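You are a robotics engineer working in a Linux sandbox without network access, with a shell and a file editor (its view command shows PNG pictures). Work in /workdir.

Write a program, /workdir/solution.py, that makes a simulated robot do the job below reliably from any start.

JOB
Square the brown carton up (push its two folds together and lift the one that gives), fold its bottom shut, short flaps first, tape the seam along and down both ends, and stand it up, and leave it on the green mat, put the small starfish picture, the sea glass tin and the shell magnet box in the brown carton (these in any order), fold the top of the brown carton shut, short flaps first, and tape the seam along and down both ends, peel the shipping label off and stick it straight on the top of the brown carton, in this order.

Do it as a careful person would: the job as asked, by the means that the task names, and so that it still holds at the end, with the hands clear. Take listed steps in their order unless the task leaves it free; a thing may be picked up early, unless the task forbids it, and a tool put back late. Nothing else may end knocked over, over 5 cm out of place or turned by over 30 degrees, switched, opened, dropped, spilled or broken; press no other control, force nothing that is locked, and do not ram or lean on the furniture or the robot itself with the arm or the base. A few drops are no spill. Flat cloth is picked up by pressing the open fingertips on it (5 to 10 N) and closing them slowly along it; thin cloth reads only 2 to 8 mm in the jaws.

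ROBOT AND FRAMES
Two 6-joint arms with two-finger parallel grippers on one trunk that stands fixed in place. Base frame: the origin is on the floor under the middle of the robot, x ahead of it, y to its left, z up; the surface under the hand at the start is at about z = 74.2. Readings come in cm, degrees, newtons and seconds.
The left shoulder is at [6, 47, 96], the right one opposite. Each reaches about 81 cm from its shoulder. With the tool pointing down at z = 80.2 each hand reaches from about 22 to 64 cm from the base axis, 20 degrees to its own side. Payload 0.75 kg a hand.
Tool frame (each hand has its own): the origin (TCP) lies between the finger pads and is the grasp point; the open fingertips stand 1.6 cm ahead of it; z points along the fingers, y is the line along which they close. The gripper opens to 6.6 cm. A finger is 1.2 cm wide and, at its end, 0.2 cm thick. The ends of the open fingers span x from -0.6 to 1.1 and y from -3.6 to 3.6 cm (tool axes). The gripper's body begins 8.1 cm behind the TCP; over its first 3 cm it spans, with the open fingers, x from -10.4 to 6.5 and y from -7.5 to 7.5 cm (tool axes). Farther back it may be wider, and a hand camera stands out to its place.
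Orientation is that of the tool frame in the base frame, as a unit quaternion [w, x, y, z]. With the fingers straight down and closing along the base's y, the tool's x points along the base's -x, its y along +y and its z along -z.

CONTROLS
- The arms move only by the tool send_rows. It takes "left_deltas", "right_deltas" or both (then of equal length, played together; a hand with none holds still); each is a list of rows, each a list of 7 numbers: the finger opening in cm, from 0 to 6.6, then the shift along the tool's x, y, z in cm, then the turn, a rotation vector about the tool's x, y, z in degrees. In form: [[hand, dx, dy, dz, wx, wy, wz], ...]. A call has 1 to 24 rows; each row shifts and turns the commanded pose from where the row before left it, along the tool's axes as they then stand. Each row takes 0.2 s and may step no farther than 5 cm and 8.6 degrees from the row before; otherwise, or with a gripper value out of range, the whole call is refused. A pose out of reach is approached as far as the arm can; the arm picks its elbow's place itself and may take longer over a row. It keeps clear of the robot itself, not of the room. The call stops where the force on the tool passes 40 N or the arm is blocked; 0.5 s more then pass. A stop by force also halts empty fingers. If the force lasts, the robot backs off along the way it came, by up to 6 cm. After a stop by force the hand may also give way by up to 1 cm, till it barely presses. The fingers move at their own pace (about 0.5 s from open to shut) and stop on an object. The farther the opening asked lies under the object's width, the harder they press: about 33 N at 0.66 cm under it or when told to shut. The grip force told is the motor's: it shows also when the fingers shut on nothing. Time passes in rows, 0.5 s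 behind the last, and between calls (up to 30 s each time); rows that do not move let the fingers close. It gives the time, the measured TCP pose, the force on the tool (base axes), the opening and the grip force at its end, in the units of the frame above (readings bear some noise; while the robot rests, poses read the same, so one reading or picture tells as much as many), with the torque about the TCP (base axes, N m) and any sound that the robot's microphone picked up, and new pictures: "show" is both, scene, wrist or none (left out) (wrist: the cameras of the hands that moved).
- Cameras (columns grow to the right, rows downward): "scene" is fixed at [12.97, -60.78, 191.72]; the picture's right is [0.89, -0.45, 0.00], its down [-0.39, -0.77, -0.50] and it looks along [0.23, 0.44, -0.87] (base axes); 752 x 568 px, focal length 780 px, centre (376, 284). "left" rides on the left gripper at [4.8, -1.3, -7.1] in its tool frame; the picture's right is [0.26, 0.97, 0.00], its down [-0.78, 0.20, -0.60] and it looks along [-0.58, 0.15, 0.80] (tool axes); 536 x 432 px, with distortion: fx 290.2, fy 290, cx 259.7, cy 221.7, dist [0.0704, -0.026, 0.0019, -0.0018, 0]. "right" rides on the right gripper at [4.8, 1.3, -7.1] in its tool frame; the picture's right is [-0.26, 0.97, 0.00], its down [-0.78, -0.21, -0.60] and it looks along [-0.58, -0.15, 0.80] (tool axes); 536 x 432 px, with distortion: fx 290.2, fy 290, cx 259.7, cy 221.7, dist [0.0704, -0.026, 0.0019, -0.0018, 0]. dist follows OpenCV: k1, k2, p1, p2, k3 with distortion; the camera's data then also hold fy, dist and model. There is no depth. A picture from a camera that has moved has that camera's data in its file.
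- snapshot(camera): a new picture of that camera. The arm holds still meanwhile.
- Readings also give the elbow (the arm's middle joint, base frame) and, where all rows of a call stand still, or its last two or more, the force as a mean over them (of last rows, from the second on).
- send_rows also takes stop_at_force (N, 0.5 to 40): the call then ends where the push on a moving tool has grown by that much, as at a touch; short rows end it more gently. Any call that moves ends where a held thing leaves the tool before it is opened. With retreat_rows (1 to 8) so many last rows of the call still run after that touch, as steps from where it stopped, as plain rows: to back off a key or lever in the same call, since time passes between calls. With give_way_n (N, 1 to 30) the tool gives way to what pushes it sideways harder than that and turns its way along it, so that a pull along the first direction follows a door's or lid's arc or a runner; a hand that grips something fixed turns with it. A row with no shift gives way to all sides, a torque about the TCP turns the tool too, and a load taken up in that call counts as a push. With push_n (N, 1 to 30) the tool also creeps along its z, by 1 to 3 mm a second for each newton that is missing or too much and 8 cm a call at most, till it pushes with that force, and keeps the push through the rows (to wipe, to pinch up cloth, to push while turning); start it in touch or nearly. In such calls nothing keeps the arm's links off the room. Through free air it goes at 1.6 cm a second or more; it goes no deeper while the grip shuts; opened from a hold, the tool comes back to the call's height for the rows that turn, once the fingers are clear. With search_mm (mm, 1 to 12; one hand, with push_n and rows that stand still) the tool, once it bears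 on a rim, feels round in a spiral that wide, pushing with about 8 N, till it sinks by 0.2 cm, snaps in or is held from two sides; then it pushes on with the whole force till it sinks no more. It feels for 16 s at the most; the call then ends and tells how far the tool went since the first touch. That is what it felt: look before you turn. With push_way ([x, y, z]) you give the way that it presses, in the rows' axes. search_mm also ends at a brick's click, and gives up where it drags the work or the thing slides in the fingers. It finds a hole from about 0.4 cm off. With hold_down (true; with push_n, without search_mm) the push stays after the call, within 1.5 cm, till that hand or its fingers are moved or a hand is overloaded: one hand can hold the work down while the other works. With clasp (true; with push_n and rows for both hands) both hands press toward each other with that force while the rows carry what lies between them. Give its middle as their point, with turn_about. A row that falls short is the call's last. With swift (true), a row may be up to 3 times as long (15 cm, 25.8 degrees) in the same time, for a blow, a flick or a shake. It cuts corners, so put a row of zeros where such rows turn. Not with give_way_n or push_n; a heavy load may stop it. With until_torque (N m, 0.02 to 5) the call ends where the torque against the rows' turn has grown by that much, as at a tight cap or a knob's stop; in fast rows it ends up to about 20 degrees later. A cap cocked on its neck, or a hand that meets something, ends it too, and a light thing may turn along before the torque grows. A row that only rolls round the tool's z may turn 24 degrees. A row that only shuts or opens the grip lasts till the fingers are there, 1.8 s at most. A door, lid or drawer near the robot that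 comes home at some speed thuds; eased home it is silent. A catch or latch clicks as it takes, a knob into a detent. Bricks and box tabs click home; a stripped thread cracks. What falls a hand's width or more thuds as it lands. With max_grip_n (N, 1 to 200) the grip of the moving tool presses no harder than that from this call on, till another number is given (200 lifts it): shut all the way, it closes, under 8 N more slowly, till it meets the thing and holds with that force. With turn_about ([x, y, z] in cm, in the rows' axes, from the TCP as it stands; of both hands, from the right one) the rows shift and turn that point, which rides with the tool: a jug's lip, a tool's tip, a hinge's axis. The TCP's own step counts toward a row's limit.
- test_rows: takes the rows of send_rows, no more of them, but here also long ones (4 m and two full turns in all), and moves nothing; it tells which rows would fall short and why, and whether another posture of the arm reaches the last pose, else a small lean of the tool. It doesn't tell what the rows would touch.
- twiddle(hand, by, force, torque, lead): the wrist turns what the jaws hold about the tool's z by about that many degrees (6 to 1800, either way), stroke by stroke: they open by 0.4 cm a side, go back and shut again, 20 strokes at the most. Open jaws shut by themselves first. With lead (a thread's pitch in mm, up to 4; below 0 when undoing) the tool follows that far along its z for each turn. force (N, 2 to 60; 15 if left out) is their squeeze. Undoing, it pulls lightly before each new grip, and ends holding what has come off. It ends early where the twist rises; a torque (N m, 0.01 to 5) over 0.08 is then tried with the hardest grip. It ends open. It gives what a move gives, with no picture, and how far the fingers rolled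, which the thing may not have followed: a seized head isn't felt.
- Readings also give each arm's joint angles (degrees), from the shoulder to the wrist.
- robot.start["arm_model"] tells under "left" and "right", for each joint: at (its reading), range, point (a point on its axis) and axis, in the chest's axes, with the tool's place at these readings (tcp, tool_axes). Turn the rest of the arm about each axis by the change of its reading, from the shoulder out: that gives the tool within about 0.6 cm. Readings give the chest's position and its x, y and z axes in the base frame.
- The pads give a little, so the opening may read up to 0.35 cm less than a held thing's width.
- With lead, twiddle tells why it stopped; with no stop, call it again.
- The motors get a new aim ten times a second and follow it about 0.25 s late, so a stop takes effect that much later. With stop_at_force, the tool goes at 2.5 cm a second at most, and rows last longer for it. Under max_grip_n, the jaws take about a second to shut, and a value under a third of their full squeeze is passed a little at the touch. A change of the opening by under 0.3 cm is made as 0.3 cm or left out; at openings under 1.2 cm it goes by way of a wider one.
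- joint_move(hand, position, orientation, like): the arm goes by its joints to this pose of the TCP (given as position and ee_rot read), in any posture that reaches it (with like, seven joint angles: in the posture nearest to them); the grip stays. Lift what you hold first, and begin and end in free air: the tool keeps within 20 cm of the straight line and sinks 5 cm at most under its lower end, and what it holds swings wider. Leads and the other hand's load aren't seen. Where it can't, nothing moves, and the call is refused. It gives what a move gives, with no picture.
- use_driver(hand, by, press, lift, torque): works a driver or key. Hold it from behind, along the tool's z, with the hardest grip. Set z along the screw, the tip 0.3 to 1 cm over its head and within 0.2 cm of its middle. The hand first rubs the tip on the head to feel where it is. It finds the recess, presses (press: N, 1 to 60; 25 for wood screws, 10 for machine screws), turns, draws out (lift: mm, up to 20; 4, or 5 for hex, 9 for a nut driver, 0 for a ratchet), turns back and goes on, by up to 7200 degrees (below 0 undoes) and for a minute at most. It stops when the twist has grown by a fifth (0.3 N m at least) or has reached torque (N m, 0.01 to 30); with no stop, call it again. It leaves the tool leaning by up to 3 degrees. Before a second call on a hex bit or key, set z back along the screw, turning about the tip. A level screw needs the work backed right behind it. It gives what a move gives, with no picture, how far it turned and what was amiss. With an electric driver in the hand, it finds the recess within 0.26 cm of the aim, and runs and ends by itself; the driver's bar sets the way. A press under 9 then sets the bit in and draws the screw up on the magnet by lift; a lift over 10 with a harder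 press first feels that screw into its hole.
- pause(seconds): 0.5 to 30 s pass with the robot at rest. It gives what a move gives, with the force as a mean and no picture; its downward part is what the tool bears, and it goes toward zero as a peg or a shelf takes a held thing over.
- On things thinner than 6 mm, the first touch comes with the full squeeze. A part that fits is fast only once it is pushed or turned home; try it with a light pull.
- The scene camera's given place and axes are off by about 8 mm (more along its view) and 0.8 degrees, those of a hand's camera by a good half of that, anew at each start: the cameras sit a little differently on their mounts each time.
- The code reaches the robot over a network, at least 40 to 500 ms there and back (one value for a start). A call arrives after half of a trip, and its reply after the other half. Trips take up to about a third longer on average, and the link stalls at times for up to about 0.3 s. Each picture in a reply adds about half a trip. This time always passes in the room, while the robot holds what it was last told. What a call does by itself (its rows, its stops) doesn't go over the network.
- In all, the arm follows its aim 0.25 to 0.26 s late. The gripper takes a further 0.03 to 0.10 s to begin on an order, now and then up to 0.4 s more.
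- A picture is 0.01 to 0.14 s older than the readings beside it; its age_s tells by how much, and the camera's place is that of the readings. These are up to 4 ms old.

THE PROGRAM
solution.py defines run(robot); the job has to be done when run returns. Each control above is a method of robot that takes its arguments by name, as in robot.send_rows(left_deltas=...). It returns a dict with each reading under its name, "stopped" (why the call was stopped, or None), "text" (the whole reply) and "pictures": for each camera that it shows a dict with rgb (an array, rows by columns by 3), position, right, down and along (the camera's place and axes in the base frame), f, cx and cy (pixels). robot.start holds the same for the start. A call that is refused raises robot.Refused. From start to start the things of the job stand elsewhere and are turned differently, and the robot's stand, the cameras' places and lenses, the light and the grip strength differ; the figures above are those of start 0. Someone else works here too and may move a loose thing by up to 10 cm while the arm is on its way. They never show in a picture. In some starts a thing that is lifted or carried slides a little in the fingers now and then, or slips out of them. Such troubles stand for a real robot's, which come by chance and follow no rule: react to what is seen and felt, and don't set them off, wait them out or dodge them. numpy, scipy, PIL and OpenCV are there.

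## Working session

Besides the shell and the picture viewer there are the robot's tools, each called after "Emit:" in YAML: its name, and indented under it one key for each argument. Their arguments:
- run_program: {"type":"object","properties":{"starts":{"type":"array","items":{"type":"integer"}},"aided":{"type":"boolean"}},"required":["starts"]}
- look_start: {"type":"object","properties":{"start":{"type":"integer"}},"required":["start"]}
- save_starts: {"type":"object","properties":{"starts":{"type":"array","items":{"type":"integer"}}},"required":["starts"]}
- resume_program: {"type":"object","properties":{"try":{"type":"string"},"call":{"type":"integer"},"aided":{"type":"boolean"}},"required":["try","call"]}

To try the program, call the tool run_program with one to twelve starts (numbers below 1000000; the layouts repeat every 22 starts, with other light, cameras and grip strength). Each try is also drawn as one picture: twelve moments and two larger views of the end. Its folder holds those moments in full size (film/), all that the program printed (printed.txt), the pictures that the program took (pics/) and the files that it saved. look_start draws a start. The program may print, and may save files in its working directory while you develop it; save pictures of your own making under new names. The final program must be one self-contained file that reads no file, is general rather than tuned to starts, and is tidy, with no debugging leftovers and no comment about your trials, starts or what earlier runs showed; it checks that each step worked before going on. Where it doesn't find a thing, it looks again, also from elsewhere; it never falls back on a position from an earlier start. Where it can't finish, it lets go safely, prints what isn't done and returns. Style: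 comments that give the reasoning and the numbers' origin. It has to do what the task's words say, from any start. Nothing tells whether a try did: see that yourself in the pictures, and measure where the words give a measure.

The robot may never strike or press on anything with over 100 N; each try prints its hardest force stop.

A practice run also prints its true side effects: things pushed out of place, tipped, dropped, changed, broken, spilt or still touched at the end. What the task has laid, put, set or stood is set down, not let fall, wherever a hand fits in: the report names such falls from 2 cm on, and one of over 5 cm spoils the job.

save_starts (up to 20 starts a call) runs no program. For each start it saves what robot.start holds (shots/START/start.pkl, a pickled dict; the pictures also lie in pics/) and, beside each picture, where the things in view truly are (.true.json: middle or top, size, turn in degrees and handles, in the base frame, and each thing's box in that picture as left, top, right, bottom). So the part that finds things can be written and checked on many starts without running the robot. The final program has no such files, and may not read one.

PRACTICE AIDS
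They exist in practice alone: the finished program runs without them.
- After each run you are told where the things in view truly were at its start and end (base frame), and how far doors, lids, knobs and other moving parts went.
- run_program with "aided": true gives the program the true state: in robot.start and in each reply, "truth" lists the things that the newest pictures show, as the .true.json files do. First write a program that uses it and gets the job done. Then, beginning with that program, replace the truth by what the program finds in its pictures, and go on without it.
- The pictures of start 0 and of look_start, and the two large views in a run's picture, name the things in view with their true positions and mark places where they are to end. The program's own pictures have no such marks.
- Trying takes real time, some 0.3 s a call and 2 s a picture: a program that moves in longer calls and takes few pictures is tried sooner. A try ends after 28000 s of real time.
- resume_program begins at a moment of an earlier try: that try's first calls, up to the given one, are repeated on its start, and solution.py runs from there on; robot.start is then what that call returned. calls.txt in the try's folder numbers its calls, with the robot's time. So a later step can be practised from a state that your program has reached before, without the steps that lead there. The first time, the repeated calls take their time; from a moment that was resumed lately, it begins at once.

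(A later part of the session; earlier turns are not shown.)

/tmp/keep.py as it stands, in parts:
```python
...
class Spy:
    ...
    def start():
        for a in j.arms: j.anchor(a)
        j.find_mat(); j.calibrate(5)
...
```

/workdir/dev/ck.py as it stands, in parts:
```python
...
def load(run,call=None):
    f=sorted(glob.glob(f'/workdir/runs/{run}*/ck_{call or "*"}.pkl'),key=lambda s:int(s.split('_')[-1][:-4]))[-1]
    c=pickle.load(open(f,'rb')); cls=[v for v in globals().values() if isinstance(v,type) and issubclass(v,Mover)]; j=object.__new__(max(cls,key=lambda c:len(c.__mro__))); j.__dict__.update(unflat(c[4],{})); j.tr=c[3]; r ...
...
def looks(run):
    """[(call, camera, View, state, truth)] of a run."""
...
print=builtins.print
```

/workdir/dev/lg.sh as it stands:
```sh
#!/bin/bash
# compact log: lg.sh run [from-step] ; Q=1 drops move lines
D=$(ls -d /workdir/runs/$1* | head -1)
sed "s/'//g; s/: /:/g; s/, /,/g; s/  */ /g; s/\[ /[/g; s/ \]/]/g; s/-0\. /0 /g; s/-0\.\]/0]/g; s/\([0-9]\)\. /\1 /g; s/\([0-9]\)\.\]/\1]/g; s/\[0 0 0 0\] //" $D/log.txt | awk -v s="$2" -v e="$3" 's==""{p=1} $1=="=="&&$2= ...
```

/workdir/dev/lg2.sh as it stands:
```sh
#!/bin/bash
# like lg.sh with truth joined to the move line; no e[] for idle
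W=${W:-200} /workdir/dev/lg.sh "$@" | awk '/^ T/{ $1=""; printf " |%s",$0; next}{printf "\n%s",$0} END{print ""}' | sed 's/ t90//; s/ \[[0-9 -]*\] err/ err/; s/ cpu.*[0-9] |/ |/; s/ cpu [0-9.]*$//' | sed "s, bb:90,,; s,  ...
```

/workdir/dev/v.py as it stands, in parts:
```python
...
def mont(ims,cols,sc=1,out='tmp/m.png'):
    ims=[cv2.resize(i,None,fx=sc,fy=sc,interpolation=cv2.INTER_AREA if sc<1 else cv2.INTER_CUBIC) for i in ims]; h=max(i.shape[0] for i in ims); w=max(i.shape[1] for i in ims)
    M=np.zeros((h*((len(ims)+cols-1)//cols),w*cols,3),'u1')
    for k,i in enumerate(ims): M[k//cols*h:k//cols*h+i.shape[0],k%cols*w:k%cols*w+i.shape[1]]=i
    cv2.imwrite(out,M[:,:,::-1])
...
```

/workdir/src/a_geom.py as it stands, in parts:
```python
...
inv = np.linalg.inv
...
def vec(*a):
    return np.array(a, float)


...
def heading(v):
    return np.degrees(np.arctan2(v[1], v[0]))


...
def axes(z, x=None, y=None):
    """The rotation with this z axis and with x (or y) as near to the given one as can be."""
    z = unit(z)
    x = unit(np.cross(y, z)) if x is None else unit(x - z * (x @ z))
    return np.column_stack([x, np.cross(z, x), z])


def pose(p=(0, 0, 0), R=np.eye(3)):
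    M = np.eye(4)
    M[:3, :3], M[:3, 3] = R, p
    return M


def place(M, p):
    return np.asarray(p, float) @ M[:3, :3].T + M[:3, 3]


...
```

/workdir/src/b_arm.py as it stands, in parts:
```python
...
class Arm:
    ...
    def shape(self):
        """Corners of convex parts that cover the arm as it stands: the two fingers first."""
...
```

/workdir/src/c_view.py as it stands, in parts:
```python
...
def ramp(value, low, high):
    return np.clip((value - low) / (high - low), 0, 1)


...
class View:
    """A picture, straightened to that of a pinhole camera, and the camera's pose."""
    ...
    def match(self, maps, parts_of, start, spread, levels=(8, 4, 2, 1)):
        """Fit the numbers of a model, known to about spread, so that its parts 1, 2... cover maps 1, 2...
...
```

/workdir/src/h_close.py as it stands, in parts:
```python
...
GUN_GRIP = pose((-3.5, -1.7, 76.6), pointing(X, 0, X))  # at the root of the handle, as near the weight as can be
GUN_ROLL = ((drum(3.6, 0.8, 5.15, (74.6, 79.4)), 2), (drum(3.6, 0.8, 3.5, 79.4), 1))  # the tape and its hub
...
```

```bash
cd /workdir; W=170 dev/lg2.sh 078_start37 fold | sed -n '12,75p' | cut -c1-200
```

```text
216 l[34.4 -2.6 87.9] e[-0.3 -0.1 0.4] F[6 -10 4] g0 r[49.2 -11.5 87.8] e[-0.1 0 0.3] F[0 6 4] g0 | bb:-3 bt:2 rb:144 C[36.5,-12.7,86.6] y-44
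218 l[35.4 -3.2 96.1] e[0 0.1 0.4] F[-4 5 -2] g0 r[48.6 -10.9 96] e[-0.1 -0.2 0.2] F[0 0 -3] g0 | lw:87 rb:89 C[36.3,-12.3,86.6] y-47
219 l[34.4 -2.1 100.2] e[0 0 0] F[0 -1 -2] g0 r[49.5 -12 100.6] e[-0.1 -0.2 0.3] F[-5 -4 -3] g0
 carton [42.2 -7.1] turn -48.4 skew 90 err [0.1 0.3] turn -1.5 skew 3 agree 0.99 misfit 3198 | lb:86 lw:87 rb:89 C[36.3,-12.3,86.6] y-47
227 l[50.6 0.4 97.7] e[-0.2 -0.1 0.8] F[-4 3 -1] g0 r[33.7 -14.7 97.2] e[0.1 0.1 0.3] F[3 2 0] g0
228 l[47.6 -2.3 97] e[-0.1 0 0.1] F[8 -1 0] g0 r[36.7 -11.8 97.1] e[0 0.1 0.2] F[-3 -3 3] g0 | bb:8 fb:9 lb:86 lw:88 rb:87 C[36.4,-12.0,86.6] y-48
229 l[46.4 -3.5 96.7] e[0.6 0.5 0.5] F[1 8 2] g0 r[38.5 -10.3 96.3] e[-0.2 0 0.1] F[-7 -6 0] g0 | bb:25 fb:32 lb:87 lw:88 rb:87 C[36.4,-12.0,86.6] y-49
230 l[44.1 -5.6 92.9] e[0.4 0.2 1] F[4 -1 7] g0 r[40.6 -8.3 92] e[-0.1 0.1 0.1] F[-4 -3 5] g0 | bb:81 fb:89 lw:88 C[36.4,-12.0,86.6] y-50
231 r[40.7 -8.3 92] e[0 0.1 0.1] F[-4 -3 5] g0 | bb:82 lw:88 C[36.4,-12.0,86.6] y-50
 carton [42.4 -7.0] turn -50.3 skew 90 err [0.0 0.3] turn -0.4 skew 1 agree 0.99 misfit 2254
234 l[45.7 -4 100.9] e[-0.3 -0.1 0] F[-1 1 0] g0 | bb:46 lw:88 C[36.4,-12.0,86.6] y-50
235 l[38.3 -0.5 99.7] e[-0.2 0 0.3] F[3 -4 0] g6.6
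239 l[38.9 -0.5 94.7] e[0.4 -0.1 0.3] F[-1 1 2] g6.6 | bb:47 lw:88 C[36.4,-12.0,86.6] y-50
240 l[38.4 -0.6 92] e[0.8 0.6 0.2] F[2 4 23] g6.6 | bb:89 ft:2 lw:88 C[36.3,-12.1,86.6] y-50
241 r[37.7 -10.8 97] e[0 0.2 0.1] F[2 2 0] g0 | bt:-3 ft:5 lw:88 C[35.9,-12.3,86.6] y-50
== tape call 241 t 539
 spot tape gun 0.85 [45 -41.5] 5 err [-0.1 0.1] 0
245 r[42.1 -44.3 80.9] e[0.1 0 0] F[-3 0 1] g5 | bt:-4 ft:5 lw:88 C[35.9,-12.4,86.6] y-50
246 r[42.3 -44.1 80.4] e[0.3 0.1 0.1] F[1 0 1] g5
247 r[42.1 -44 79.7] e[0.1 0.1 0] F[2 -1 2] g5
248 r[42.1 -43.9 79.1] e[0.1 0.1 -0.1] F[0 -1 1] g5
249 r[42.1 -43.8 78.5] e[0.2 0.1 0] F[1 0 2] g5
250 r[42.1 -43.7 78] e[0.2 0 0] F[0 -1 1] g5
251 r[42.1 -43.7 77.4] e[0.1 0 0] F[1 1 1] g5
252 r[42 -43.5 76.8] e[0.1 0 0] F[1 -1 2] g5
253 r[42 -43.5 76.3] e[0.1 -0.1 0.1] F[0 0 2] g5
254 r[42 -43.3 75.7] e[0.1 0 0.1] F[0 0 1] g5
255 r[42 -43.2 75] e[0.1 0 -0.1] F[-1 1 0] g5
256 r[42 -43.2 74.9] e[0.1 0 -0.1] F[0 -1 9] g2.2
257 r[60.3 -48.5 76.3] e[0.1 0.1 -0.2] F[-3 2 -3] g2.2 | bt:-4 ft:5 lw:88 C[35.9,-12.4,86.6] y-50 G[-0.4 0.1 -0.2] tw1,-4
 in hand [0.1 0.1 0.4 1] agree 0.98 | bt:-4 ft:5 lw:88 C[35.9,-12.4,86.6] y-50 G[-0.3 0.1 -0.1] tw1,-4
260 r[60.2 -48.7 84.6] e[-0.1 -0.1 -0.9] F[0 0 -7] g2.2 | bt:-4 ft:5 lw:88 C[35.9,-12.4,86.6] y-50 G[-0.4 0.2 -0.2] tw1,-5
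 in hand [0.1 0.1 0.4 0.8] agree 0.94 | bt:-4 ft:5 lw:88 C[35.9,-12.4,86.6] y-49 G[-0.3 -0.2 0.2] tw1,0
271 r[53.1 -20.2 95.9] e[-0.1 -0.2 0.5] F[-4 1 -4] g2.2 | bt:-4 ft:5 lw:88 C[35.9,-12.4,86.6] y-49 G[-0.1 -0.2 -0.1] tw1,-4
 carton [42.3 -7.0] turn -49.6 skew 90 err [0.5 0.6] turn -0.7 skew 2 agree 0.99 misfit 5328 | bt:-4 ft:5 lw:88 C[35.9,-12.4,86.6] y-49 G[-0.2 -0.1 -0.1] tw1,-4
274 r[51.9 -18.4 88] e[0 -0.1 0.8] F[1 0 -3] g2.2 | bt:-4 ft:5 lw:88 C[35.9,-12.5,86.6] y-49 G[-0.2 -0.1 -0.0] tw1,-3
276 r[51.4 -17.8 86.8] e[0 -0.1 -0.4] F[3 0 -7] g2.2 | bt:-4 ft:5 lw:88 C[35.9,-12.5,86.6] y-49 G[-0.2 -0.1 -0.0] tw1,-4
277 r[51.1 -17.5 86.5] e[0 -0.1 -0.7] F[4 0 -6] g2.2 | bt:-4 ft:5 lw:88 C[35.9,-12.5,86.6] y-49 G[-0.2 -0.1 -0.1] tw1,-4
278 r[50.9 -17.3 86.4] e[0 -0.1 -0.8] F[4 0 -5] g2.2 | bt:-4 ft:5 lw:88 C[35.9,-12.5,86.6] y-49 G[-0.3 -0.1 -0.0] tw2,-4
279 r[50.8 -17 86.4] e[0.1 -0.1 -0.8] F[4 1 -6] g2.2 | bt:-4 ft:5 lw:88 C[35.9,-12.5,86.6] y-49 G[-0.2 -0.0 -0.0] tw1,-4
280 r[50.5 -16.8 86.3] e[0.1 -0.1 -0.9] F[4 0 -7] g2.2 | bt:-4 ft:5 lw:88 C[35.9,-12.5,86.6] y-49 G[-0.2 -0.1 -0.1] tw1,-4
281 r[50.5 -16.6 86.2] e[0.2 -0.3 -1] F[4 0 -6] g2.2 | bt:-4 ft:5 lw:88 C[35.9,-12.5,86.6] y-49 G[-0.2 -0.1 -0.0] tw1,-4
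282 r[50.4 -16.6 86.1] e[0.4 -0.5 -1.1] F[6 -1 -6] g2.2 | bt:-4 ft:5 lw:88 C[35.9,-12.5,86.6] y-49 G[-0.2 -0.1 -0.1] tw1,-4
283 r[50.2 -16.5 86.3] e[-0.2 0 -0.9] F[4 -3 -5] g2.2 | bt:-4 ft:5 lw:88 C[35.9,-12.5,86.6] y-49 G[-0.1 0.0 -0.1] tw3,-3
284 r[49.9 -16 87.5] e[-0.4 0.5 -0.7] F[2 -3 -8] g2.3 | bt:-4 ft:5 lw:88 C[35.9,-12.5,86.6] y-49 G[-0.3 0.2 -0.1] tw6,-4
285 r[49.9 -16 90.7] e[-0.5 0.5 -0.4] F[2 -3 -7] g2.3 | bt:-4 ft:5 lw:88 C[35.9,-12.5,86.6] y-49 G[-0.3 0.3 -0.0] tw7,-3
286 r[51 -17.2 87] e[0 0.1 -0.2] F[4 0 -6] g2.3 | bt:-4 ft:5 lw:88 C[35.9,-12.5,86.6] y-49 G[-0.2 0.1 -0.0] tw5,-4
287 r[49.9 -16 86.7] e[-0.5 0.5 -0.5] F[6 -3 -6] g2.3 | bt:-4 ft:5 lw:88 C[35.9,-12.5,86.6] y-49 G[-0.1 0.2 -0.1] tw6,-4
288 r[49.7 -15.8 87.5] e[-0.7 0.7 -0.7] F[2 -4 -6] g2.4 | bt:-4 ft:5 lw:88 C[35.9,-12.5,86.6] y-49 G[-0.2 0.3 -0.1] tw8,-4
289 r[49.7 -15.8 90.7] e[-0.6 0.7 -0.4] F[2 -2 -7] g2.4 | bt:-4 ft:5 lw:88 C[35.9,-12.5,86.6] y-49 G[-0.2 0.4 -0.1] tw10,-5
290 r[51 -17.2 87.1] e[0 0 -0.1] F[2 0 -6] g2.2 | bt:-4 ft:5 lw:88 C[35.9,-12.5,86.6] y-49 G[0.1 0.1 -0.1] tw4,-5
291 r[49.9 -15.9 86.6] e[-0.5 0.6 -0.6] F[7 -3 -5] g2.3 | bt:-4 ft:5 lw:88 C[35.9,-12.5,86.6] y-49 G[-0.0 0.3 -0.1] tw7,-4
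292 r[49.5 -15.6 87.5] e[-0.8 0.9 -0.7] F[2 -4 -7] g2.4 | bt:-4 ft:5 lw:88 C[35.9,-12.5,86.6] y-49 G[-0.0 0.5 -0.1] tw11,-4
293 r[49.6 -15.5 90.5] e[-0.7 1 -0.6] F[2 -4 -6] g2.5 | bt:-4 ft:5 lw:88 C[35.8,-12.5,86.6] y-49 G[-0.1 0.7 -0.1] tw12,-5
294 r[51.1 -17.2 86.9] e[0.1 0.1 -0.3] F[3 0 -5] g2.3 | bt:-4 ft:5 lw:88 C[35.8,-12.5,86.6] y-49 G[0.4 0.2 -0.1] tw6,-5
295 r[53.3 -19.9 94.5] e[0 0 -0.9] F[0 0 -6] g2.2 | bt:-4 ft:5 lw:88 C[35.8,-12.5,86.6] y-49 G[0.5 0.2 -0.1] tw4,-5
300 r[59.9 -45.5 77.2] e[0.4 0 1] F[2 -1 -4] g2.2 | bt:-4 ft:5 lw:88 C[35.8,-12.5,86.6] y-49 G[0.5 0.1 0.1] tw0,-2
301 r[41.7 -43.1 75.6] e[0.1 0.1 0.5] F[1 0 -2] g5 | bt:-4 ft:5 lw:88 C[35.8,-12.5,86.6] y-49
302 r[41.4 -44.5 82.1] e[-0.2 0.1 0.2] F[0 0 -2] g5
 spot tape gun 0.83 [45.6 -41.3] 7 err [-0.1 -0.1] -0
308 r[42.9 -44.1 81.2] e[0.3 0.1 0.3] F[-3 0 0] g5
310 r[42.7 -44.2 80.4] e[0.1 -0.1 0.1] F[1 0 2] g5
311 r[42.8 -44 79.8] e[0.2 0 0] F[0 0 1] g5
312 r[42.7 -43.8 79.2] e[0.1 0.1 0.1] F[0 0 2] g5
```

```bash
cd /workdir; cat dev/ck.py dev/v.py; cat > tmp/r5.py <<'EOF'
exec(open('/workdir/dev/ck.py').read())
def rawlooks(run):
    f=open(f'runs/{run}/looks.pkl','rb'); raw=[]
    while True:
        try: raw.append(pickle.load(f))
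        except EOFError: break
    return raw
def gunlooks(run):
    return [(l,r) for l,r in zip(looks(run),rawlooks(run)) if l[1]=='right' and 1.5<r[5][1][1]<2.8]
if __name__=='__main__':
    ims=[]
    for run in ('078_start37','078_start30','078_start29'):
        for l,r in gunlooks(run)[:2]:
            print(run,l[0],l[4].get('blue tape gun')); ims.append(l[2]().rgb)
    mont(ims,2,1)
EOF
python3 tmp/r5.py
```

```text
exec(open('/workdir/dev/v.py').read())
exec(open('/workdir/dev/harness.py').read())
def load(run,call=None):
    f=sorted(glob.glob(f'/workdir/runs/{run}*/ck_{call or "*"}.pkl'),key=lambda s:int(s.split('_')[-1][:-4]))[-1]
    c=pickle.load(open(f,'rb')); cls=[v for v in globals().values() if isinstance(v,type) and issubclass(v,Mover)]; j=object.__new__(max(cls,key=lambda c:len(c.__mro__))); j.__dict__.update(unflat(c[4],{})); j.tr=c[3]; return j
def layout(n):
    j=load('053',321); j.robot=None; T={}
    for f in glob.glob(f'/workdir/shots/{n}/pics/*.true.json'): T.update({t['name']:t for t in json.load(open(f))['things']})
    for a in j.arms: a.adjust(np.zeros(16))
    j.mat=level_pose(*T['green mat']['top'][:2],0); j.places={GUN:level_pose(*json.load(open('/workdir/dev/guns.json'))[str(n)])}
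    for k in ITEMS+(LABEL,):
        t=T.get(TRUE.get(k.name,k.name))
        if t: j.places[k]=level_pose(*t['centre'][:2],t['yaw']+90*(k is LABEL))
    return j
def looks(run):
    """[(call, camera, View, state, truth)] of a run."""
    d=glob.glob(f'/workdir/runs/{run}')[0]; out=[]; f=open(d+'/looks.pkl','rb'); cnt={}
    files={c:sorted(glob.glob(d+f'/pics/*_{c}.png'),key=lambda s:int(os.path.basename(s).split('_')[0])) for c in('scene','left','right')}
    for c in files: files[c]=[x for x in files[c] if not os.path.basename(x).startswith('000_')]
    while True:
        try: n,cam,P,clear,st,arms,tr=pickle.load(f)
        except EOFError: break
        k=cnt[cam]=cnt.get(cam,-1)+1
        def make(fn=files[cam][k],P=P,clear=clear):
            v=View(pic(fn)); v.pose=P; v.clear=np.unpackbits(clear)[:v.clear.size].reshape(v.clear.shape).astype(np.float32); v.file=fn; return v
        out.append((n,cam,make,unflat(st,{}),tr))
    return out
def at(run,step):
    for f in glob.glob(f'/workdir/runs/{run}/ck_*'):
        if pickle.load(open(f,'rb'))[2]==step: return load(run,f.split('_')[-1][:-4])
print=builtins.print
import sys,json,pickle,glob,time,os
os.chdir('/workdir')
for f in sorted(glob.glob('src/[a-y]_*.py')): exec(compile(open(f).read(),f,'exec'))
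np.set_printoptions(precision=2, suppress=True, linewidth=200)
def pic(f):
    f=f.replace('.png',''); d=json.load(open(f+'.json')); d['rgb']=cv2.imread(f+'.png')[:,:,::-1].copy(); return d
def things(s): return {t['name']:t for t in json.load(open(f'shots/{s}/pics/000_scene.true.json'))['things']}
def overlay(v,parts,col=(255,0,255)):
    im=v.rgb.copy(); p=v.paint(parts); e=cv2.morphologyEx(p,cv2.MORPH_GRADIENT,np.ones((2,2)))>0; im[e]=col; return im
def mont(ims,cols,sc=1,out='tmp/m.png'):
    ims=[cv2.resize(i,None,fx=sc,fy=sc,interpolation=cv2.INTER_AREA if sc<1 else cv2.INTER_CUBIC) for i in ims]; h=max(i.shape[0] for i in ims); w=max(i.shape[1] for i in ims)
    M=np.zeros((h*((len(ims)+cols-1)//cols),w*cols,3),'u1')
    for k,i in enumerate(ims): M[k//cols*h:k//cols*h+i.shape[0],k%cols*w:k%cols*w+i.shape[1]]=i
    cv2.imwrite(out,M[:,:,::-1])
def flat_truth(T):
    t=T['brown carton inside']; R=rot(Z,t['yaw']); c=vec(*t['top'])+R@vec(7.5,4.24,0); return Carton('lying',c[0],c[1],t['yaw'],2)
078_start37 259 {'name': 'blue tape gun', 'centre': [45.9, -47.0, 81.5], 'size': [30.7, 12.5, 5.8], 'yaw': np.float64(8.066706899208762), 'tilt': 59, 'foot_top_z': [73.4, 89.7], 'handles': [[36.7, -49.2, 80.8]]}
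078_start37 270 {'name': 'blue tape gun', 'centre': [54.0, -21.2, 107.7], 'size': [30.7, 12.5, 5.8], 'yaw': np.float64(131.06670689920875), 'tilt': 90, 'foot_top_z': [91.2, 124.1], 'handles': [[56.0, -23.6, 116.7]]}
078_start30 312 {'name': 'blue tape gun', 'centre': [48.5, -45.2, 81.6], 'size': [30.7, 12.5, 5.8], 'yaw': np.float64(-4.5360049022336195), 'tilt': 59, 'foot_top_z': [73.4, 89.8], 'handles': [[39.0, -45.4, 80.9]]}
078_start30 320 {'name': 'blue tape gun', 'centre': [51.6, -21.7, 107.6], 'size': [30.7, 12.5, 5.8], 'yaw': np.float64(129.46399509776637), 'tilt': 90, 'foot_top_z': [91.2, 124.0], 'handles': [[53.6, -24.3, 116.5]]}
078_start29 260 {'name': 'blue tape gun', 'centre': [50.0, -48.2, 81.5], 'size': [30.7, 12.5, 5.8], 'yaw': np.float64(20.33166483688306), 'tilt': 59, 'foot_top_z': [73.4, 89.6], 'handles': [[41.5, -52.4, 80.8]]}
078_start29 272 {'name': 'blue tape gun', 'centre': [54.4, -21.3, 107.1], 'size': [30.7, 12.5, 5.8], 'yaw': np.float64(109.33166483688306), 'tilt': 100, 'foot_top_z': [90.5, 123.8], 'handles': [[55.1, -24.9, 115.9]]}
```

View /workdir/tmp/m.png

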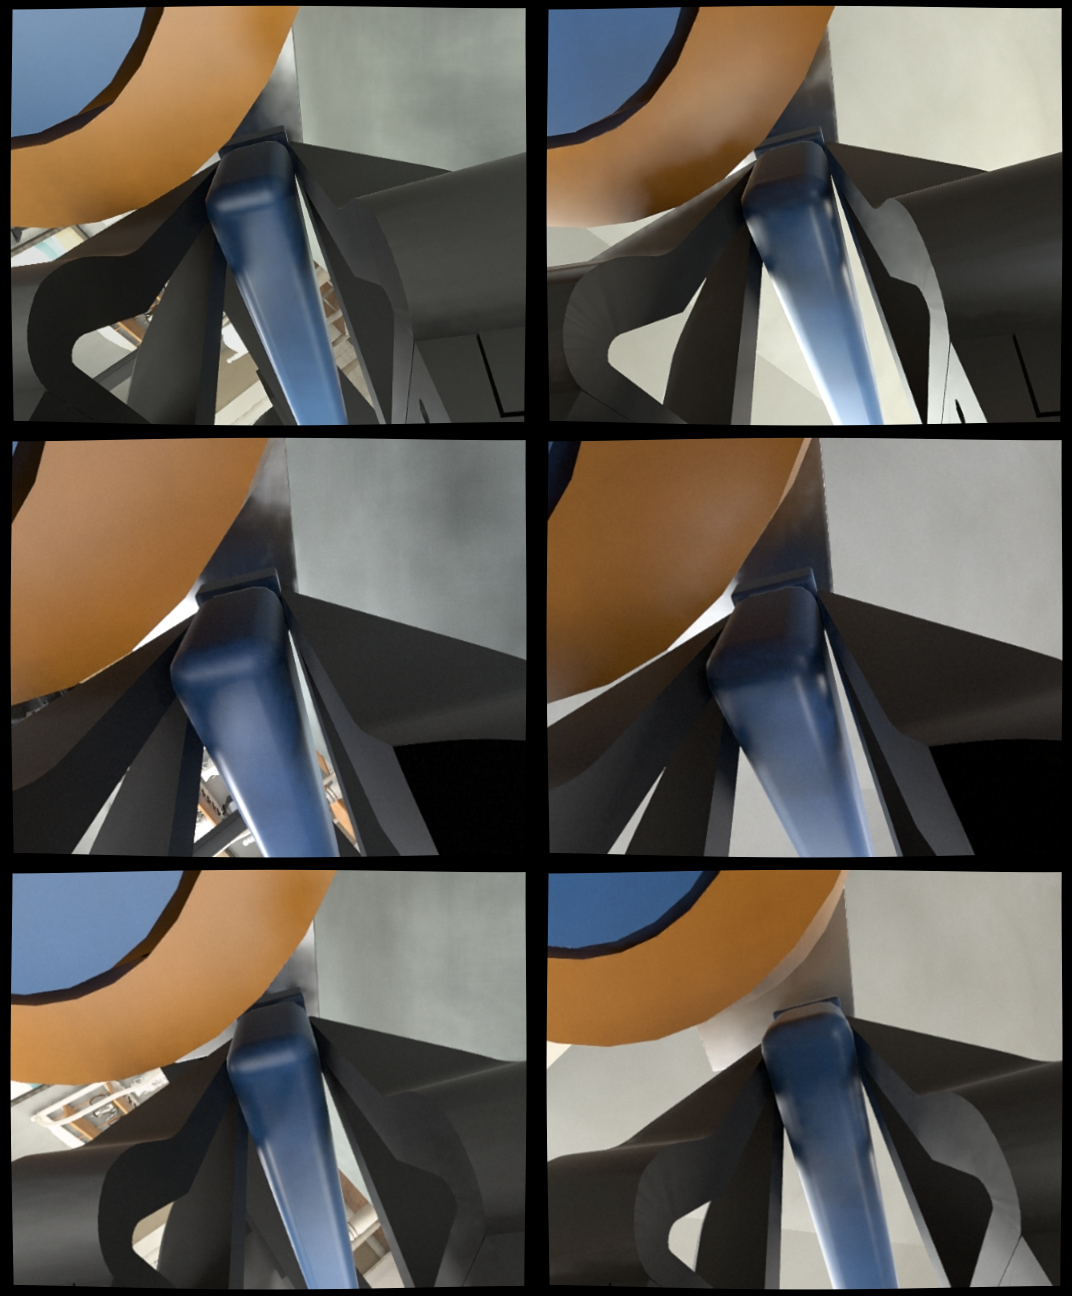

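```bash
cd /workdir; cat > tmp/r6.py <<'EOF'
exec(open('/workdir/tmp/r5.py').read().split("if __name__")[0])
for n in range(20):
    s=pickle.load(open(f'shots/{n}/start.pkl','rb')); out=[]
    for a in('left','right'):
        p=s['pictures'][a]; w,x,y,z=s[a+'_ee_rot']; T=pose(s[a+'_position'],Rotation.from_quat([x,y,z,w]).as_matrix())
        C=inv(T)@pose(p['position'],axes(p['along'],x=vec(*p['right']))); out+=[C[:3,3],C[:3,2],'%.0f'%p['f'],p['rgb'].shape[:2],np.round(p.get('dist',[0])[:2],2)]
    print(n,*out)
for run in sorted(glob.glob('runs/078_*')):
    out=[]
    for a in('left','right'):
        d=json.load(open(sorted(glob.glob(run+'/pics/*_%s.json'%a))[3])); out+=['%.0f'%d['f'],d['cx'],d['cy']]
    j=load(run[5:]); print(run,*out,np.round((j.right.mount@inv(j.right.camera))[:3,3],2),np.round((j.left.mount@inv(j.left.camera))[:3,3],2))
EOF
python3 tmp/r6.py
```

```text
0 [ 4.7 -1.2 -7.1] [-0.6  0.2  0.8] 290 (432, 536) [ 0.1 -0. ] [ 4.8  1.3 -7.2] [-0.6 -0.2  0.8] 290 (432, 536) [ 0.1 -0. ]
1 [ 4.8 -1.3 -7.1] [-0.6  0.2  0.8] 290 (432, 536) [ 0.1 -0. ] [ 4.8  1.3 -7.1] [-0.6 -0.2  0.8] 290 (432, 536) [ 0.1 -0. ]
2 [ 4.8 -1.2 -7.1] [-0.6  0.2  0.8] 290 (432, 536) [ 0.1 -0. ] [ 4.8  1.3 -7.1] [-0.6 -0.2  0.8] 290 (432, 536) [ 0.1 -0. ]
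3 [ 4.8 -1.3 -7.1] [-0.6  0.2  0.8] 290 (432, 536) [ 0.1 -0. ] [ 4.8  1.3 -7.1] [-0.6 -0.2  0.8] 290 (432, 536) [ 0.1 -0. ]
4 [ 4.8 -1.3 -7.2] [-0.6  0.2  0.8] 290 (432, 536) [ 0.1 -0. ] [ 4.8  1.2 -7.1] [-0.6 -0.2  0.8] 290 (432, 536) [ 0.1 -0. ]
5 [ 4.8 -1.3 -7.1] [-0.6  0.2  0.8] 290 (432, 536) [ 0.1 -0. ] [ 4.8  1.3 -7.1] [-0.6 -0.2  0.8] 290 (432, 536) [ 0.1 -0. ]
6 [ 4.7 -1.2 -7.1] [-0.6  0.2  0.8] 290 (432, 536) [ 0.1 -0. ] [ 4.8  1.2 -7.1] [-0.6 -0.2  0.8] 290 (432, 536) [ 0.1 -0. ]
7 [ 4.8 -1.3 -7.1] [-0.6  0.2  0.8] 290 (432, 536) [ 0.1 -0. ] [ 4.8  1.3 -7.1] [-0.6 -0.2  0.8] 290 (432, 536) [ 0.1 -0. ]
8 [ 4.8 -1.3 -7.1] [-0.6  0.2  0.8] 290 (432, 536) [ 0.1 -0. ] [ 4.8  1.3 -7.1] [-0.6 -0.2  0.8] 290 (432, 536) [ 0.1 -0. ]
9 [ 4.7 -1.2 -7.2] [-0.6  0.2  0.8] 290 (432, 536) [ 0.1 -0. ] [ 4.8  1.2 -7.1] [-0.6 -0.2  0.8] 290 (432, 536) [ 0.1 -0. ]
10 [ 4.8 -1.3 -7.1] [-0.6  0.2  0.8] 290 (432, 536) [ 0.1 -0. ] [ 4.8  1.3 -7.1] [-0.6 -0.2  0.8] 290 (432, 536) [ 0.1 -0. ]
11 [ 4.9 -1.3 -7.1] [-0.6  0.2  0.8] 290 (432, 536) [ 0.1 -0. ] [ 4.8  1.3 -7.1] [-0.6 -0.2  0.8] 290 (432, 536) [ 0.1 -0. ]
12 [ 4.7 -1.2 -7.1] [-0.6  0.2  0.8] 290 (432, 536) [ 0.1 -0. ] [ 4.8  1.2 -7.1] [-0.6 -0.2  0.8] 290 (432, 536) [ 0.1 -0. ]
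13 [ 4.8 -1.3 -7.1] [-0.6  0.2  0.8] 290 (432, 536) [ 0.1 -0. ] [ 4.8  1.3 -7.2] [-0.6 -0.2  0.8] 290 (432, 536) [ 0.1 -0. ]
14 [ 4.8 -1.2 -7.1] [-0.6  0.2  0.8] 290 (432, 536) [ 0.1 -0. ] [ 4.8  1.3 -7.2] [-0.6 -0.2  0.8] 290 (432, 536) [ 0.1 -0. ]
15 [ 4.9 -1.2 -7.2] [-0.6  0.2  0.8] 290 (432, 536) [ 0.1 -0. ] [ 4.8  1.3 -7.1] [-0.6 -0.2  0.8] 290 (432, 536) [ 0.1 -0. ]
16 [ 4.9 -1.2 -7.1] [-0.6  0.2  0.8] 290 (432, 536) [ 0.1 -0. ] [ 4.8  1.3 -7.1] [-0.6 -0.2  0.8] 290 (432, 536) [ 0.1 -0. ]
17 [ 4.8 -1.2 -7.1] [-0.6  0.2  0.8] 290 (432, 536) [ 0.1 -0. ] [ 4.8  1.2 -7.1] [-0.6 -0.2  0.8] 290 (432, 536) [ 0.1 -0. ]
18 [ 4.8 -1.2 -7.2] [-0.6  0.2  0.8] 290 (432, 536) [ 0.1 -0. ] [ 4.8  1.3 -7.1] [-0.6 -0.2  0.8] 290 (432, 536) [ 0.1 -0. ]
19 [ 4.8 -1.3 -7.2] [-0.6  0.2  0.8] 290 (432, 536) [ 0.1 -0. ] [ 4.8  1.3 -7.2] [-0.6 -0.2  0.8] 290 (432, 536) [ 0.1 -0. ]
runs/078_start26 290 259.7 221.7 290 259.7 221.7 [ 0.6  0.7 -0.3] [-0.5  0.8  0.9]
runs/078_start27 290 259.7 221.7 290 259.7 221.7 [-0.2 -0.3  0.1] [ 0.6 -0.4 -0.4]
runs/078_start29 290 259.7 221.7 290 259.7 221.7 [ 0.1 -0.4 -0.3] [-0.  -0.2  0.2]
runs/078_start30 290 259.7 221.7 290 259.7 221.7 [-0.7  0.2  1.4] [-0.1 -0.1  0.6]
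runs/078_start33 290 259.7 221.7 290 259.7 221.7 [ 0.1  0.2 -0.4] [ 0.3  0.4 -0.2]
runs/078_start34 290 259.7 221.7 290 259.7 221.7 [-0.   0.2  0.5] [ 0.2  0.6 -0.6]
runs/078_start37 290 259.7 221.7 290 259.7 221.7 [-0.4 -0.1 -0.2] [ 0.4  0.  -0.4]
runs/078_start38 290 259.7 221.7 290 259.7 221.7 [ 0.6  0.4 -0.4] [ 0.2 -0.2  0.2]
runs/078_start40 290 259.7 221.7 290 259.7 221.7 [-0.5  0.1  0. ] [-0.  -0.6  0.2]
runs/078_start50 290 259.7 221.7 290 259.7 221.7 [-0.4  0.2  1.1] [-0.4  0.1  0.3]
runs/078_start53 290 259.7 221.7 290 259.7 221.7 [-0.4  0.1  0.6] [-0.1  0.1 -0.2]
runs/078_start54 290 259.7 221.7 290 259.7 221.7 [ 0.7 -0.1  0. ] [-0.   0.3  0.3]
```

```bash
cd /workdir; cat > tmp/r7.py <<'EOF'
exec(open('/workdir/tmp/r5.py').read().split("if __name__")[0])
np.set_printoptions(precision=1)
D=[]
for run in sorted(glob.glob('runs/078_*')):
    k=0
    for l,r in gunlooks(run[5:]):
        g=l[4].get('blue tape gun'); read=r[5][1][0]
        if not g or not g.get('handles'): continue
        G=inv(read@inv(GUN_GRIP)); a,b=place(G,g['centre']),place(G,g['handles'][0]); d=a-b
        sw=-heading((d[0],d[2])); ref=g['tilt']<70 and g['centre'][2]<85
        v=l[2](); D.append((run[14:],l[0],ref,sw,a,v.rgb,v.K,v.pose,v.clear,read))
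pickle.dump(D,open('tmp/gunD.pkl','wb')); print(len(D))
EOF
python3 tmp/r7.py; cat > tmp/r8.py <<'EOF'
exec(open('/workdir/dev/v.py').read())
np.set_printoptions(precision=1)
D=pickle.load(open('tmp/gunD.pkl','rb'))
def mk(d):
    K=d[6]; v=View(dict(f=K[0,0],fy=K[1,1],cx=K[0,2],cy=K[1,2],rgb=d[5],position=(0,0,0),along=(0,0,1),right=(1,0,0))); v.pose=d[7]; v.clear=d[8]; return v
def fit(d,start,spread,maps=lambda v:[ramp(v.blueness-v.redness,0.1,0.25),v.card],model=GUN_ROLL,levels=(16,8,4),gih=gun_in_hand):
    v=mk(d); return v.match(maps(v),lambda p:[(place(d[9]@gih(p[:3],p[3]),c),n) for c,n in model],start,spread,levels)
def ev(name,show=False,lim=None,**k):
    E=[];R=[]; cnt={}
    for d in D:
        cnt[d[0]]=cnt.get(d[0],0)+1
        if cnt[d[0]]>6: continue
        if d[2]: seat=fit(d,(0,0,0,4),(.5,.2,.5,.001),**k)[0][:3]; r=d[3]
        else:
            f,a=fit(d,(*seat,8),(.001,.001,.001,15),**k); E.append((f[3]-d[3],f[3]-4-(d[3]-r),d[3]-r))
            if show: print(d[0],d[1],'ref %.1f true %.1f est %.1f agree %.2f'%(r,d[3],f[3],a),seat,d[4])
    E=np.array(E); print(name,'abs mean %.1f sd %.1f max %.1f | rel mean %.1f sd %.1f max %.1f'%(E[:,0].mean(),E[:,0].std(),np.abs(E[:,0]).max(),E[:,1].mean(),E[:,1].std(),np.abs(E[:,1]).max()))
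if __name__=='__main__': ev('base',True)
EOF
time python3 tmp/r8.py
```

```text
103
26 266 ref 6.4 true 5.8 est 3.2 agree 0.94 [0.3 0.1 0.3] [ 0.3 -0.1 76.6]
26 323 ref 6.4 true 0.4 est -1.1 agree 0.94 [0.3 0.1 0.3] [ 0.2 -0.1 76.8]
26 662 ref 4.5 true 4.4 est 2.7 agree 0.94 [0.2 0.1 0.4] [ 0.2 -0.1 76.6]
26 717 ref 4.5 true 1.1 est 8.3 agree 0.96 [0.2 0.1 0.4] [ 0.8 -0.1 76.9]
27 268 ref 4.4 true 5.2 est 3.3 agree 0.94 [0.2 0.1 0.4] [ 0.1 -0.1 76.5]
27 320 ref 4.4 true 0.8 est -1.5 agree 0.93 [0.2 0.1 0.4] [ 0.2 -0.1 76.7]
27 410 ref 4.9 true 4.1 est 3.7 agree 0.94 [0.1 0.1 0.5] [ 0.1 -0.1 76.6]
27 462 ref 4.9 true -0.1 est -0.9 agree 0.93 [0.1 0.1 0.5] [ 0.2 -0.1 76.8]
29 272 ref 4.9 true 16.5 est 11.4 agree 0.92 [ 0.4 -0.1  0.5] [ 0.3  0.1 76. ]
30 320 ref 4.1 true 5.2 est 2.2 agree 0.96 [-0.5  0.5  0.2] [ 0.  -0.  76.7]
30 426 ref 5.1 true 4.6 est -0.1 agree 0.96 [-0.3  0.7  1. ] [ 0.3  0.  76.9]
30 488 ref 4.3 true 4.3 est 3.0 agree 0.97 [-0.3  0.4  1.3] [ 0.1  0.1 76.8]
33 265 ref 2.9 true 3.4 est 3.6 agree 0.95 [-0.  -0.1  0.6] [ 0.3  0.1 76.8]
33 315 ref 2.9 true 0.5 est 1.4 agree 0.95 [-0.  -0.1  0.6] [ 0.3  0.1 76.9]
33 405 ref 1.5 true 0.5 est 1.2 agree 0.94 [ 0.  -0.   0.8] [ 0.3  0.1 77.1]
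33 454 ref 1.5 true -1.2 est -0.3 agree 0.93 [ 0.  -0.   0.8] [ 0.2 -0.  77.2]
34 273 ref 2.8 true 3.2 est 3.9 agree 0.96 [0.1 0.1 0.5] [ 0.2 -0.  76.9]
34 324 ref 2.8 true 3.3 est 4.0 agree 0.95 [0.1 0.1 0.5] [ 0.3 -0.1 76.9]
34 638 ref 1.8 true 2.1 est 4.1 agree 0.95 [0.  0.1 0.5] [ 0.3 -0.  76.8]
34 688 ref 1.8 true 2.1 est 4.2 agree 0.95 [0.  0.1 0.5] [ 0.3 -0.  76.8]
37 270 ref 3.7 true 4.7 est 3.8 agree 0.94 [-0.1  0.1  0.7] [ 0.1 -0.2 76.8]
37 328 ref 3.8 true 4.3 est 3.7 agree 0.94 [0.  0.1 0.4] [ 0.3 -0.1 76.7]
37 386 ref 4.9 true 5.7 est 3.6 agree 0.93 [0.2 0.  0.3] [ 0.4 -0.1 76.5]
38 272 ref 3.5 true 3.4 est 3.4 agree 0.95 [0.3 0.  0.5] [ 0.3 -0.  76.7]
38 322 ref 3.5 true 1.7 est 5.3 agree 0.96 [0.3 0.  0.5] [ 0.6 -0.  76.8]
38 672 ref 3.1 true 3.5 est 3.3 agree 0.94 [ 0.4 -0.   0.7] [ 0.5 -0.  76.8]
38 718 ref 3.1 true -0.2 est 6.6 agree 0.96 [ 0.4 -0.   0.7] [ 0.9 -0.  77.1]
40 274 ref 4.9 true 8.3 est 7.1 agree 0.95 [ 0.1 -0.   0.5] [ 0.5  0.1 76.6]
40 329 ref 4.9 true 8.8 est 9.8 agree 0.95 [ 0.1 -0.   0.5] [ 0.6  0.2 76.5]
40 651 ref 5.1 true 4.9 est 2.0 agree 0.93 [0.3 0.1 0.3] [ 0.6  0.1 76.7]
50 284 ref 2.9 true 3.3 est 4.5 agree 0.91 [-0.2  0.3  1.6] [ 0.4  0.1 77.1]
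50 332 ref 2.9 true 0.1 est -0.3 agree 0.86 [-0.2  0.3  1.6] [ 0.4  0.1 77.3]
50 667 ref 2.4 true 2.3 est 4.6 agree 0.95 [-0.2  0.4  1.5] [ 0.5  0.1 77.2]
50 717 ref 2.4 true 3.1 est 4.6 agree 0.95 [-0.2  0.4  1.5] [ 0.5  0.2 77.1]
53 277 ref 2.4 true 2.6 est 3.6 agree 0.92 [0.2 0.2 0.4] [ 0.5  0.2 77.1]
53 327 ref 2.4 true 0.9 est 2.5 agree 0.89 [0.2 0.2 0.4] [ 0.6  0.1 77.1]
54 272 ref 4.1 true 3.9 est 4.1 agree 0.94 [0.1 0.2 0.6] [ 0.4  0.  76.9]
54 323 ref 4.1 true 1.6 est 1.2 agree 0.92 [0.1 0.2 0.6] [ 0.4  0.  77.1]
54 660 ref 4.4 true 4.0 est 3.6 agree 0.95 [0.1 0.2 0.6] [ 0.4  0.1 77. ]
54 708 ref 4.4 true -0.3 est 0.2 agree 0.93 [0.1 0.2 0.6] [ 0.2  0.  77.1]
base abs mean 0.0 sd 2.4 max 7.2 | rel mean -0.3 sd 2.1 max 7.7
real	0m10.131s
user	0m9.581s
sys	0m0.698s
```

```bash
cd /workdir; f(){ W=170 dev/lg2.sh $1 start | awk -v a=$2 -v b=$3 '{n=$1+0; if(n>0)c=n; if(c>=a&&c<=b)print}' | sed 's/ [a-z][a-z]:[-0-9]*//g' | cut -c1-170; }; declare -f f > dev/f.sh; f 078_start33 265 316
```

```text
266 r[54.1 -19.7 95.6] e[-0.2 0 0.2] F[-5 0 -4] g2.2 | C[36.2,-13.2,86.6] y-44 G[-0.1 0.1 -0.1] tw0,-3
 carton [41.6 -8.0] turn -44.0 skew 90 err [-0.1 -0.1] turn 0.3 skew 2 agree 0.97 misfit 626 | C[36.2,-13.2,86.6] y-44 G[-0.1 0.1 -0.2] tw0,-3
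269 r[52.3 -18.4 87.6] e[0 0 0.4] F[1 0 -3] g2.2 | C[36.2,-13.2,86.6] y-44 G[-0.1 0.1 -0.0] tw-1,-3
271 r[51.7 -17.9 86.8] e[0 -0.1 -0.4] F[4 1 -6] g2.2 | C[36.2,-13.2,86.6] y-44 G[-0.0 0.1 -0.2] tw-0,-3
272 r[51.4 -17.6 86.6] e[0 0 -0.6] F[4 0 -6] g2.2 | C[36.2,-13.2,86.6] y-44 G[-0.1 0.1 -0.1] tw0,-3
273 r[51.2 -17.3 86.8] e[0 0 -0.4] F[4 0 -6] g2.2 | C[36.2,-13.2,86.6] y-44 G[0.1 0.1 -0.1] tw0,-3
274 r[50.9 -17.1 86.7] e[0 0 -0.5] F[4 0 -6] g2.2 | C[36.1,-13.2,86.6] y-44 G[-0.0 0.2 -0.1] tw-0,-3
275 r[50.6 -16.9 86.5] e[-0.1 -0.1 -0.7] F[5 0 -6] g2.2 | C[36.1,-13.2,86.6] y-44 G[-0.1 0.0 -0.1] tw0,-3
276 r[50.5 -16.7 86.6] e[0.1 -0.2 -0.6] F[4 0 -7] g2.2 | C[36.1,-13.2,86.6] y-44 G[-0.0 0.1 -0.1] tw0,-3
277 r[50.4 -16.7 86.5] e[0.3 -0.3 -0.7] F[5 -1 -6] g2.2 | C[36.1,-13.2,86.6] y-44 G[-0.1 0.1 -0.1] tw1,-3
278 r[50.4 -16.7 86.6] e[0.5 -0.6 -0.6] F[5 -1 -6] g2.2 | C[36.1,-13.2,86.6] y-44 G[-0.1 0.1 -0.1] tw0,-2
279 r[50.4 -16.7 86.6] e[-0.1 0 -0.6] F[5 -5 -5] g2.2 | C[36.1,-13.2,86.6] y-44 G[0.0 0.2 -0.2] tw1,-3
280 !! heard:rip
280 r[50.2 -16.4 87.9] e[-0.3 0.2 -0.3] F[2 -3 -7] g2.2 | C[36.1,-13.2,86.6] y-44 G[-0.0 0.2 -0.1] tw3,-3
281 !! heard:rip
281 r[50.3 -16.3 91.2] e[-0.2 0.3 0.1] F[0 -4 -4] g2.2 | C[36.1,-13.2,86.6] y-44 G[-0.1 0.3 -0.0] tw2,-3
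282 r[50.3 -16.4 91.8] e[-0.2 0.2 -0.1] F[2 -4 -7] g2.2 | C[36.1,-13.2,86.6] y-44 G[-0.1 0.2 -0.1] tw2,-3
283 r[49.8 -15.9 93.8] e[-0.5 0.6 0.4] F[4 0 -6] g2.2
284 r[48.8 -15 93.3] e[-0.2 0.3 -0.1] F[5 0 -5] g2.2 | C[36.1,-13.2,86.6] y-44 G[-0.0 0.2 -0.1] tw2,-3
285 !! heard:rip
285 r[48.5 -14.8 92.8] e[-0.2 0.1 0.1] F[6 0 3] g2.2 | C[36.1,-13.2,86.6] y-44 G[0.0 0.0 -0.1] tw0,-3
286 r[48.1 -14.5 93] e[1.2 -1.3 0.2] F[10 -5 4] g2.2 | C[36.1,-13.3,86.6] y-44 G[-0.1 0.2 0.0] tw1,-3
287 !! heard:rip,rip,rip
287 r[40.9 -7.8 92.6] e[-0.7 0.3 -0.2] F[4 1 0] g2.2 | C[36.1,-13.3,86.6] y-44 G[-0.1 0.1 0.1] tw-0,0
288 r[40.9 -7.9 92.6] e[-0.7 0.2 -0.2] F[1 2 0] g2.2 | C[36.1,-13.3,86.6] y-44 G[-0.1 0.1 0.1] tw0,-0
289 l[36.6 -2.5 92.6] e[-0.2 0.1 0] F[-1 1 -2] g6.6 | C[36.1,-13.2,86.6] y-44 G[-0.1 0.1 0.1] tw-0,-0
290 l[33.9 0.1 98.6] e[0 -0.1 0] F[2 -3 0] g6.6 | C[36.2,-13.2,86.6] y-44 G[-0.1 0.1 0.1] tw-0,-0
291 l[45.2 -3.8 95.2] e[-0.2 0.3 -0.2] F[-4 4 -1] g2.4
294 l[45.6 -4.2 92.2] e[0.2 -0.1 0.4] F[1 0 4] g0.03 | C[36.2,-13.2,86.6] y-44 G[-0.1 0.1 0.1] tw0,-0
295 l[45.5 -4.3 92.3] e[0.1 -0.2 0.5] F[0 0 21] g0 | C[36.2,-13.2,86.6] y-44 G[-0.2 0.2 0.2] tw1,-0
 carton [41.9 -8.3] turn -43.3 skew 90 err [0.2 -0.3] turn 1.0 skew 2 agree 0.97 misfit 1709 | C[36.2,-13.2,86.6] y-44 G[-0.2 0.2 0.2] tw1,-0
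298 !! heard:rip,rip,rip
298 r[36.8 -3.7 92.6] e[-0.4 0.1 0.4] F[1 -2 3] g2.2 | C[36.3,-13.1,86.6] y-44 G[0.1 -0.0 0.1] tw-1,1
299 !! heard:rip,rip
299 r[33.6 -1 92.6] e[-0.5 0 0.1] F[1 -2 5] g2.2 | C[36.3,-13.1,86.6] y-44 G[-0.1 0.0 0.2] tw-0,2
300 r[33.6 -0.9 92.6] e[-0.4 0 0.1] F[1 -2 5] g2.2 | C[36.3,-13.1,86.6] y-44 G[-0.0 -0.1 0.2] tw-1,1
301 r[32.1 0.1 91.1] e[-0.9 0 -1] F[-2 -3 -1] g2.2 | C[36.3,-13.1,86.6] y-44 G[-0.1 0.0 0.2] tw0,2
302 r[31.9 0.6 90.3] e[0 -0.5 -0.5] F[1 -3 -4] g2.2 | C[36.4,-13.0,86.6] y-44 G[-0.2 -0.0 0.1] tw-0,2
303 r[32.3 0.3 89.9] e[-0.3 -0.3 -0.9] F[-1 5 -4] g2.2 | C[36.4,-13.0,86.6] y-44 G[-0.2 -0.1 0.2] tw-1,2
304 r[32.2 0.2 89.9] e[-0.6 -0.1 -0.9] F[-2 7 -6] g2.2 | C[36.4,-13.0,86.6] y-44 G[-0.2 -0.0 0.2] tw0,2
305 r[32.2 0.3 89.9] e[-0.8 0.2 -0.9] F[-2 8 -5] g2.2
306 r[32.4 0 90] e[-0.1 -0.6 -0.6] F[-3 2 -2] g2.2 | C[36.4,-13.1,86.6] y-44 G[-0.2 -0.0 0.2] tw-1,2
307 r[32.6 -0.2 85.9] e[0.1 -0.7 -0.8] F[-3 4 -1] g2.2 | C[36.4,-13.1,86.6] y-44 G[-0.2 -0.1 0.2] tw-2,2
308 r[31.8 0.9 85.7] e[0.1 -0.3 -0.9] F[2 3 -6] g2.2 | C[36.4,-13.1,86.6] y-44 G[-0.1 -0.1 0.3] tw-2,3
309 r[27.7 4.5 85.9] e[0 -0.5 -1] F[0 0 -7] g2.2 | C[36.4,-13.1,86.6] y-44 G[-0.1 0.1 0.1] tw-1,1
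310 !! heard:snap
310 r[26 6.3 86.6] e[0 -0.4 -0.9] F[0 3 -6] g2.2 | C[36.4,-13.1,86.6] y-44 G[-0.1 0.1 0.0] tw-1,-0
311 l[45.6 -3.9 92.4] e[0.2 0.2 -0.2] F[0 1 -2] g0 | C[36.5,-13.0,86.6] y-43 G[-0.2 0.1 0.0] tw-1,-0
312 l[43.7 2.5 98.4] e[0.2 -0.1 0] F[4 -3 0] g0 r[29.5 3.1 97.3] e[-0.1 -0.3 -1.1] F[0 1 -7] g2.2 | C[36.5,-13.0,86.6] y-43 G[-0.1 0.0 0.0] tw-1,-0
 in hand [0.2 -0.1 0.5 -1.4] agree 0.95 | C[36.5,-13.0,86.6] y-43 G[-0.1 0.1 0.1] tw-0,-0
```

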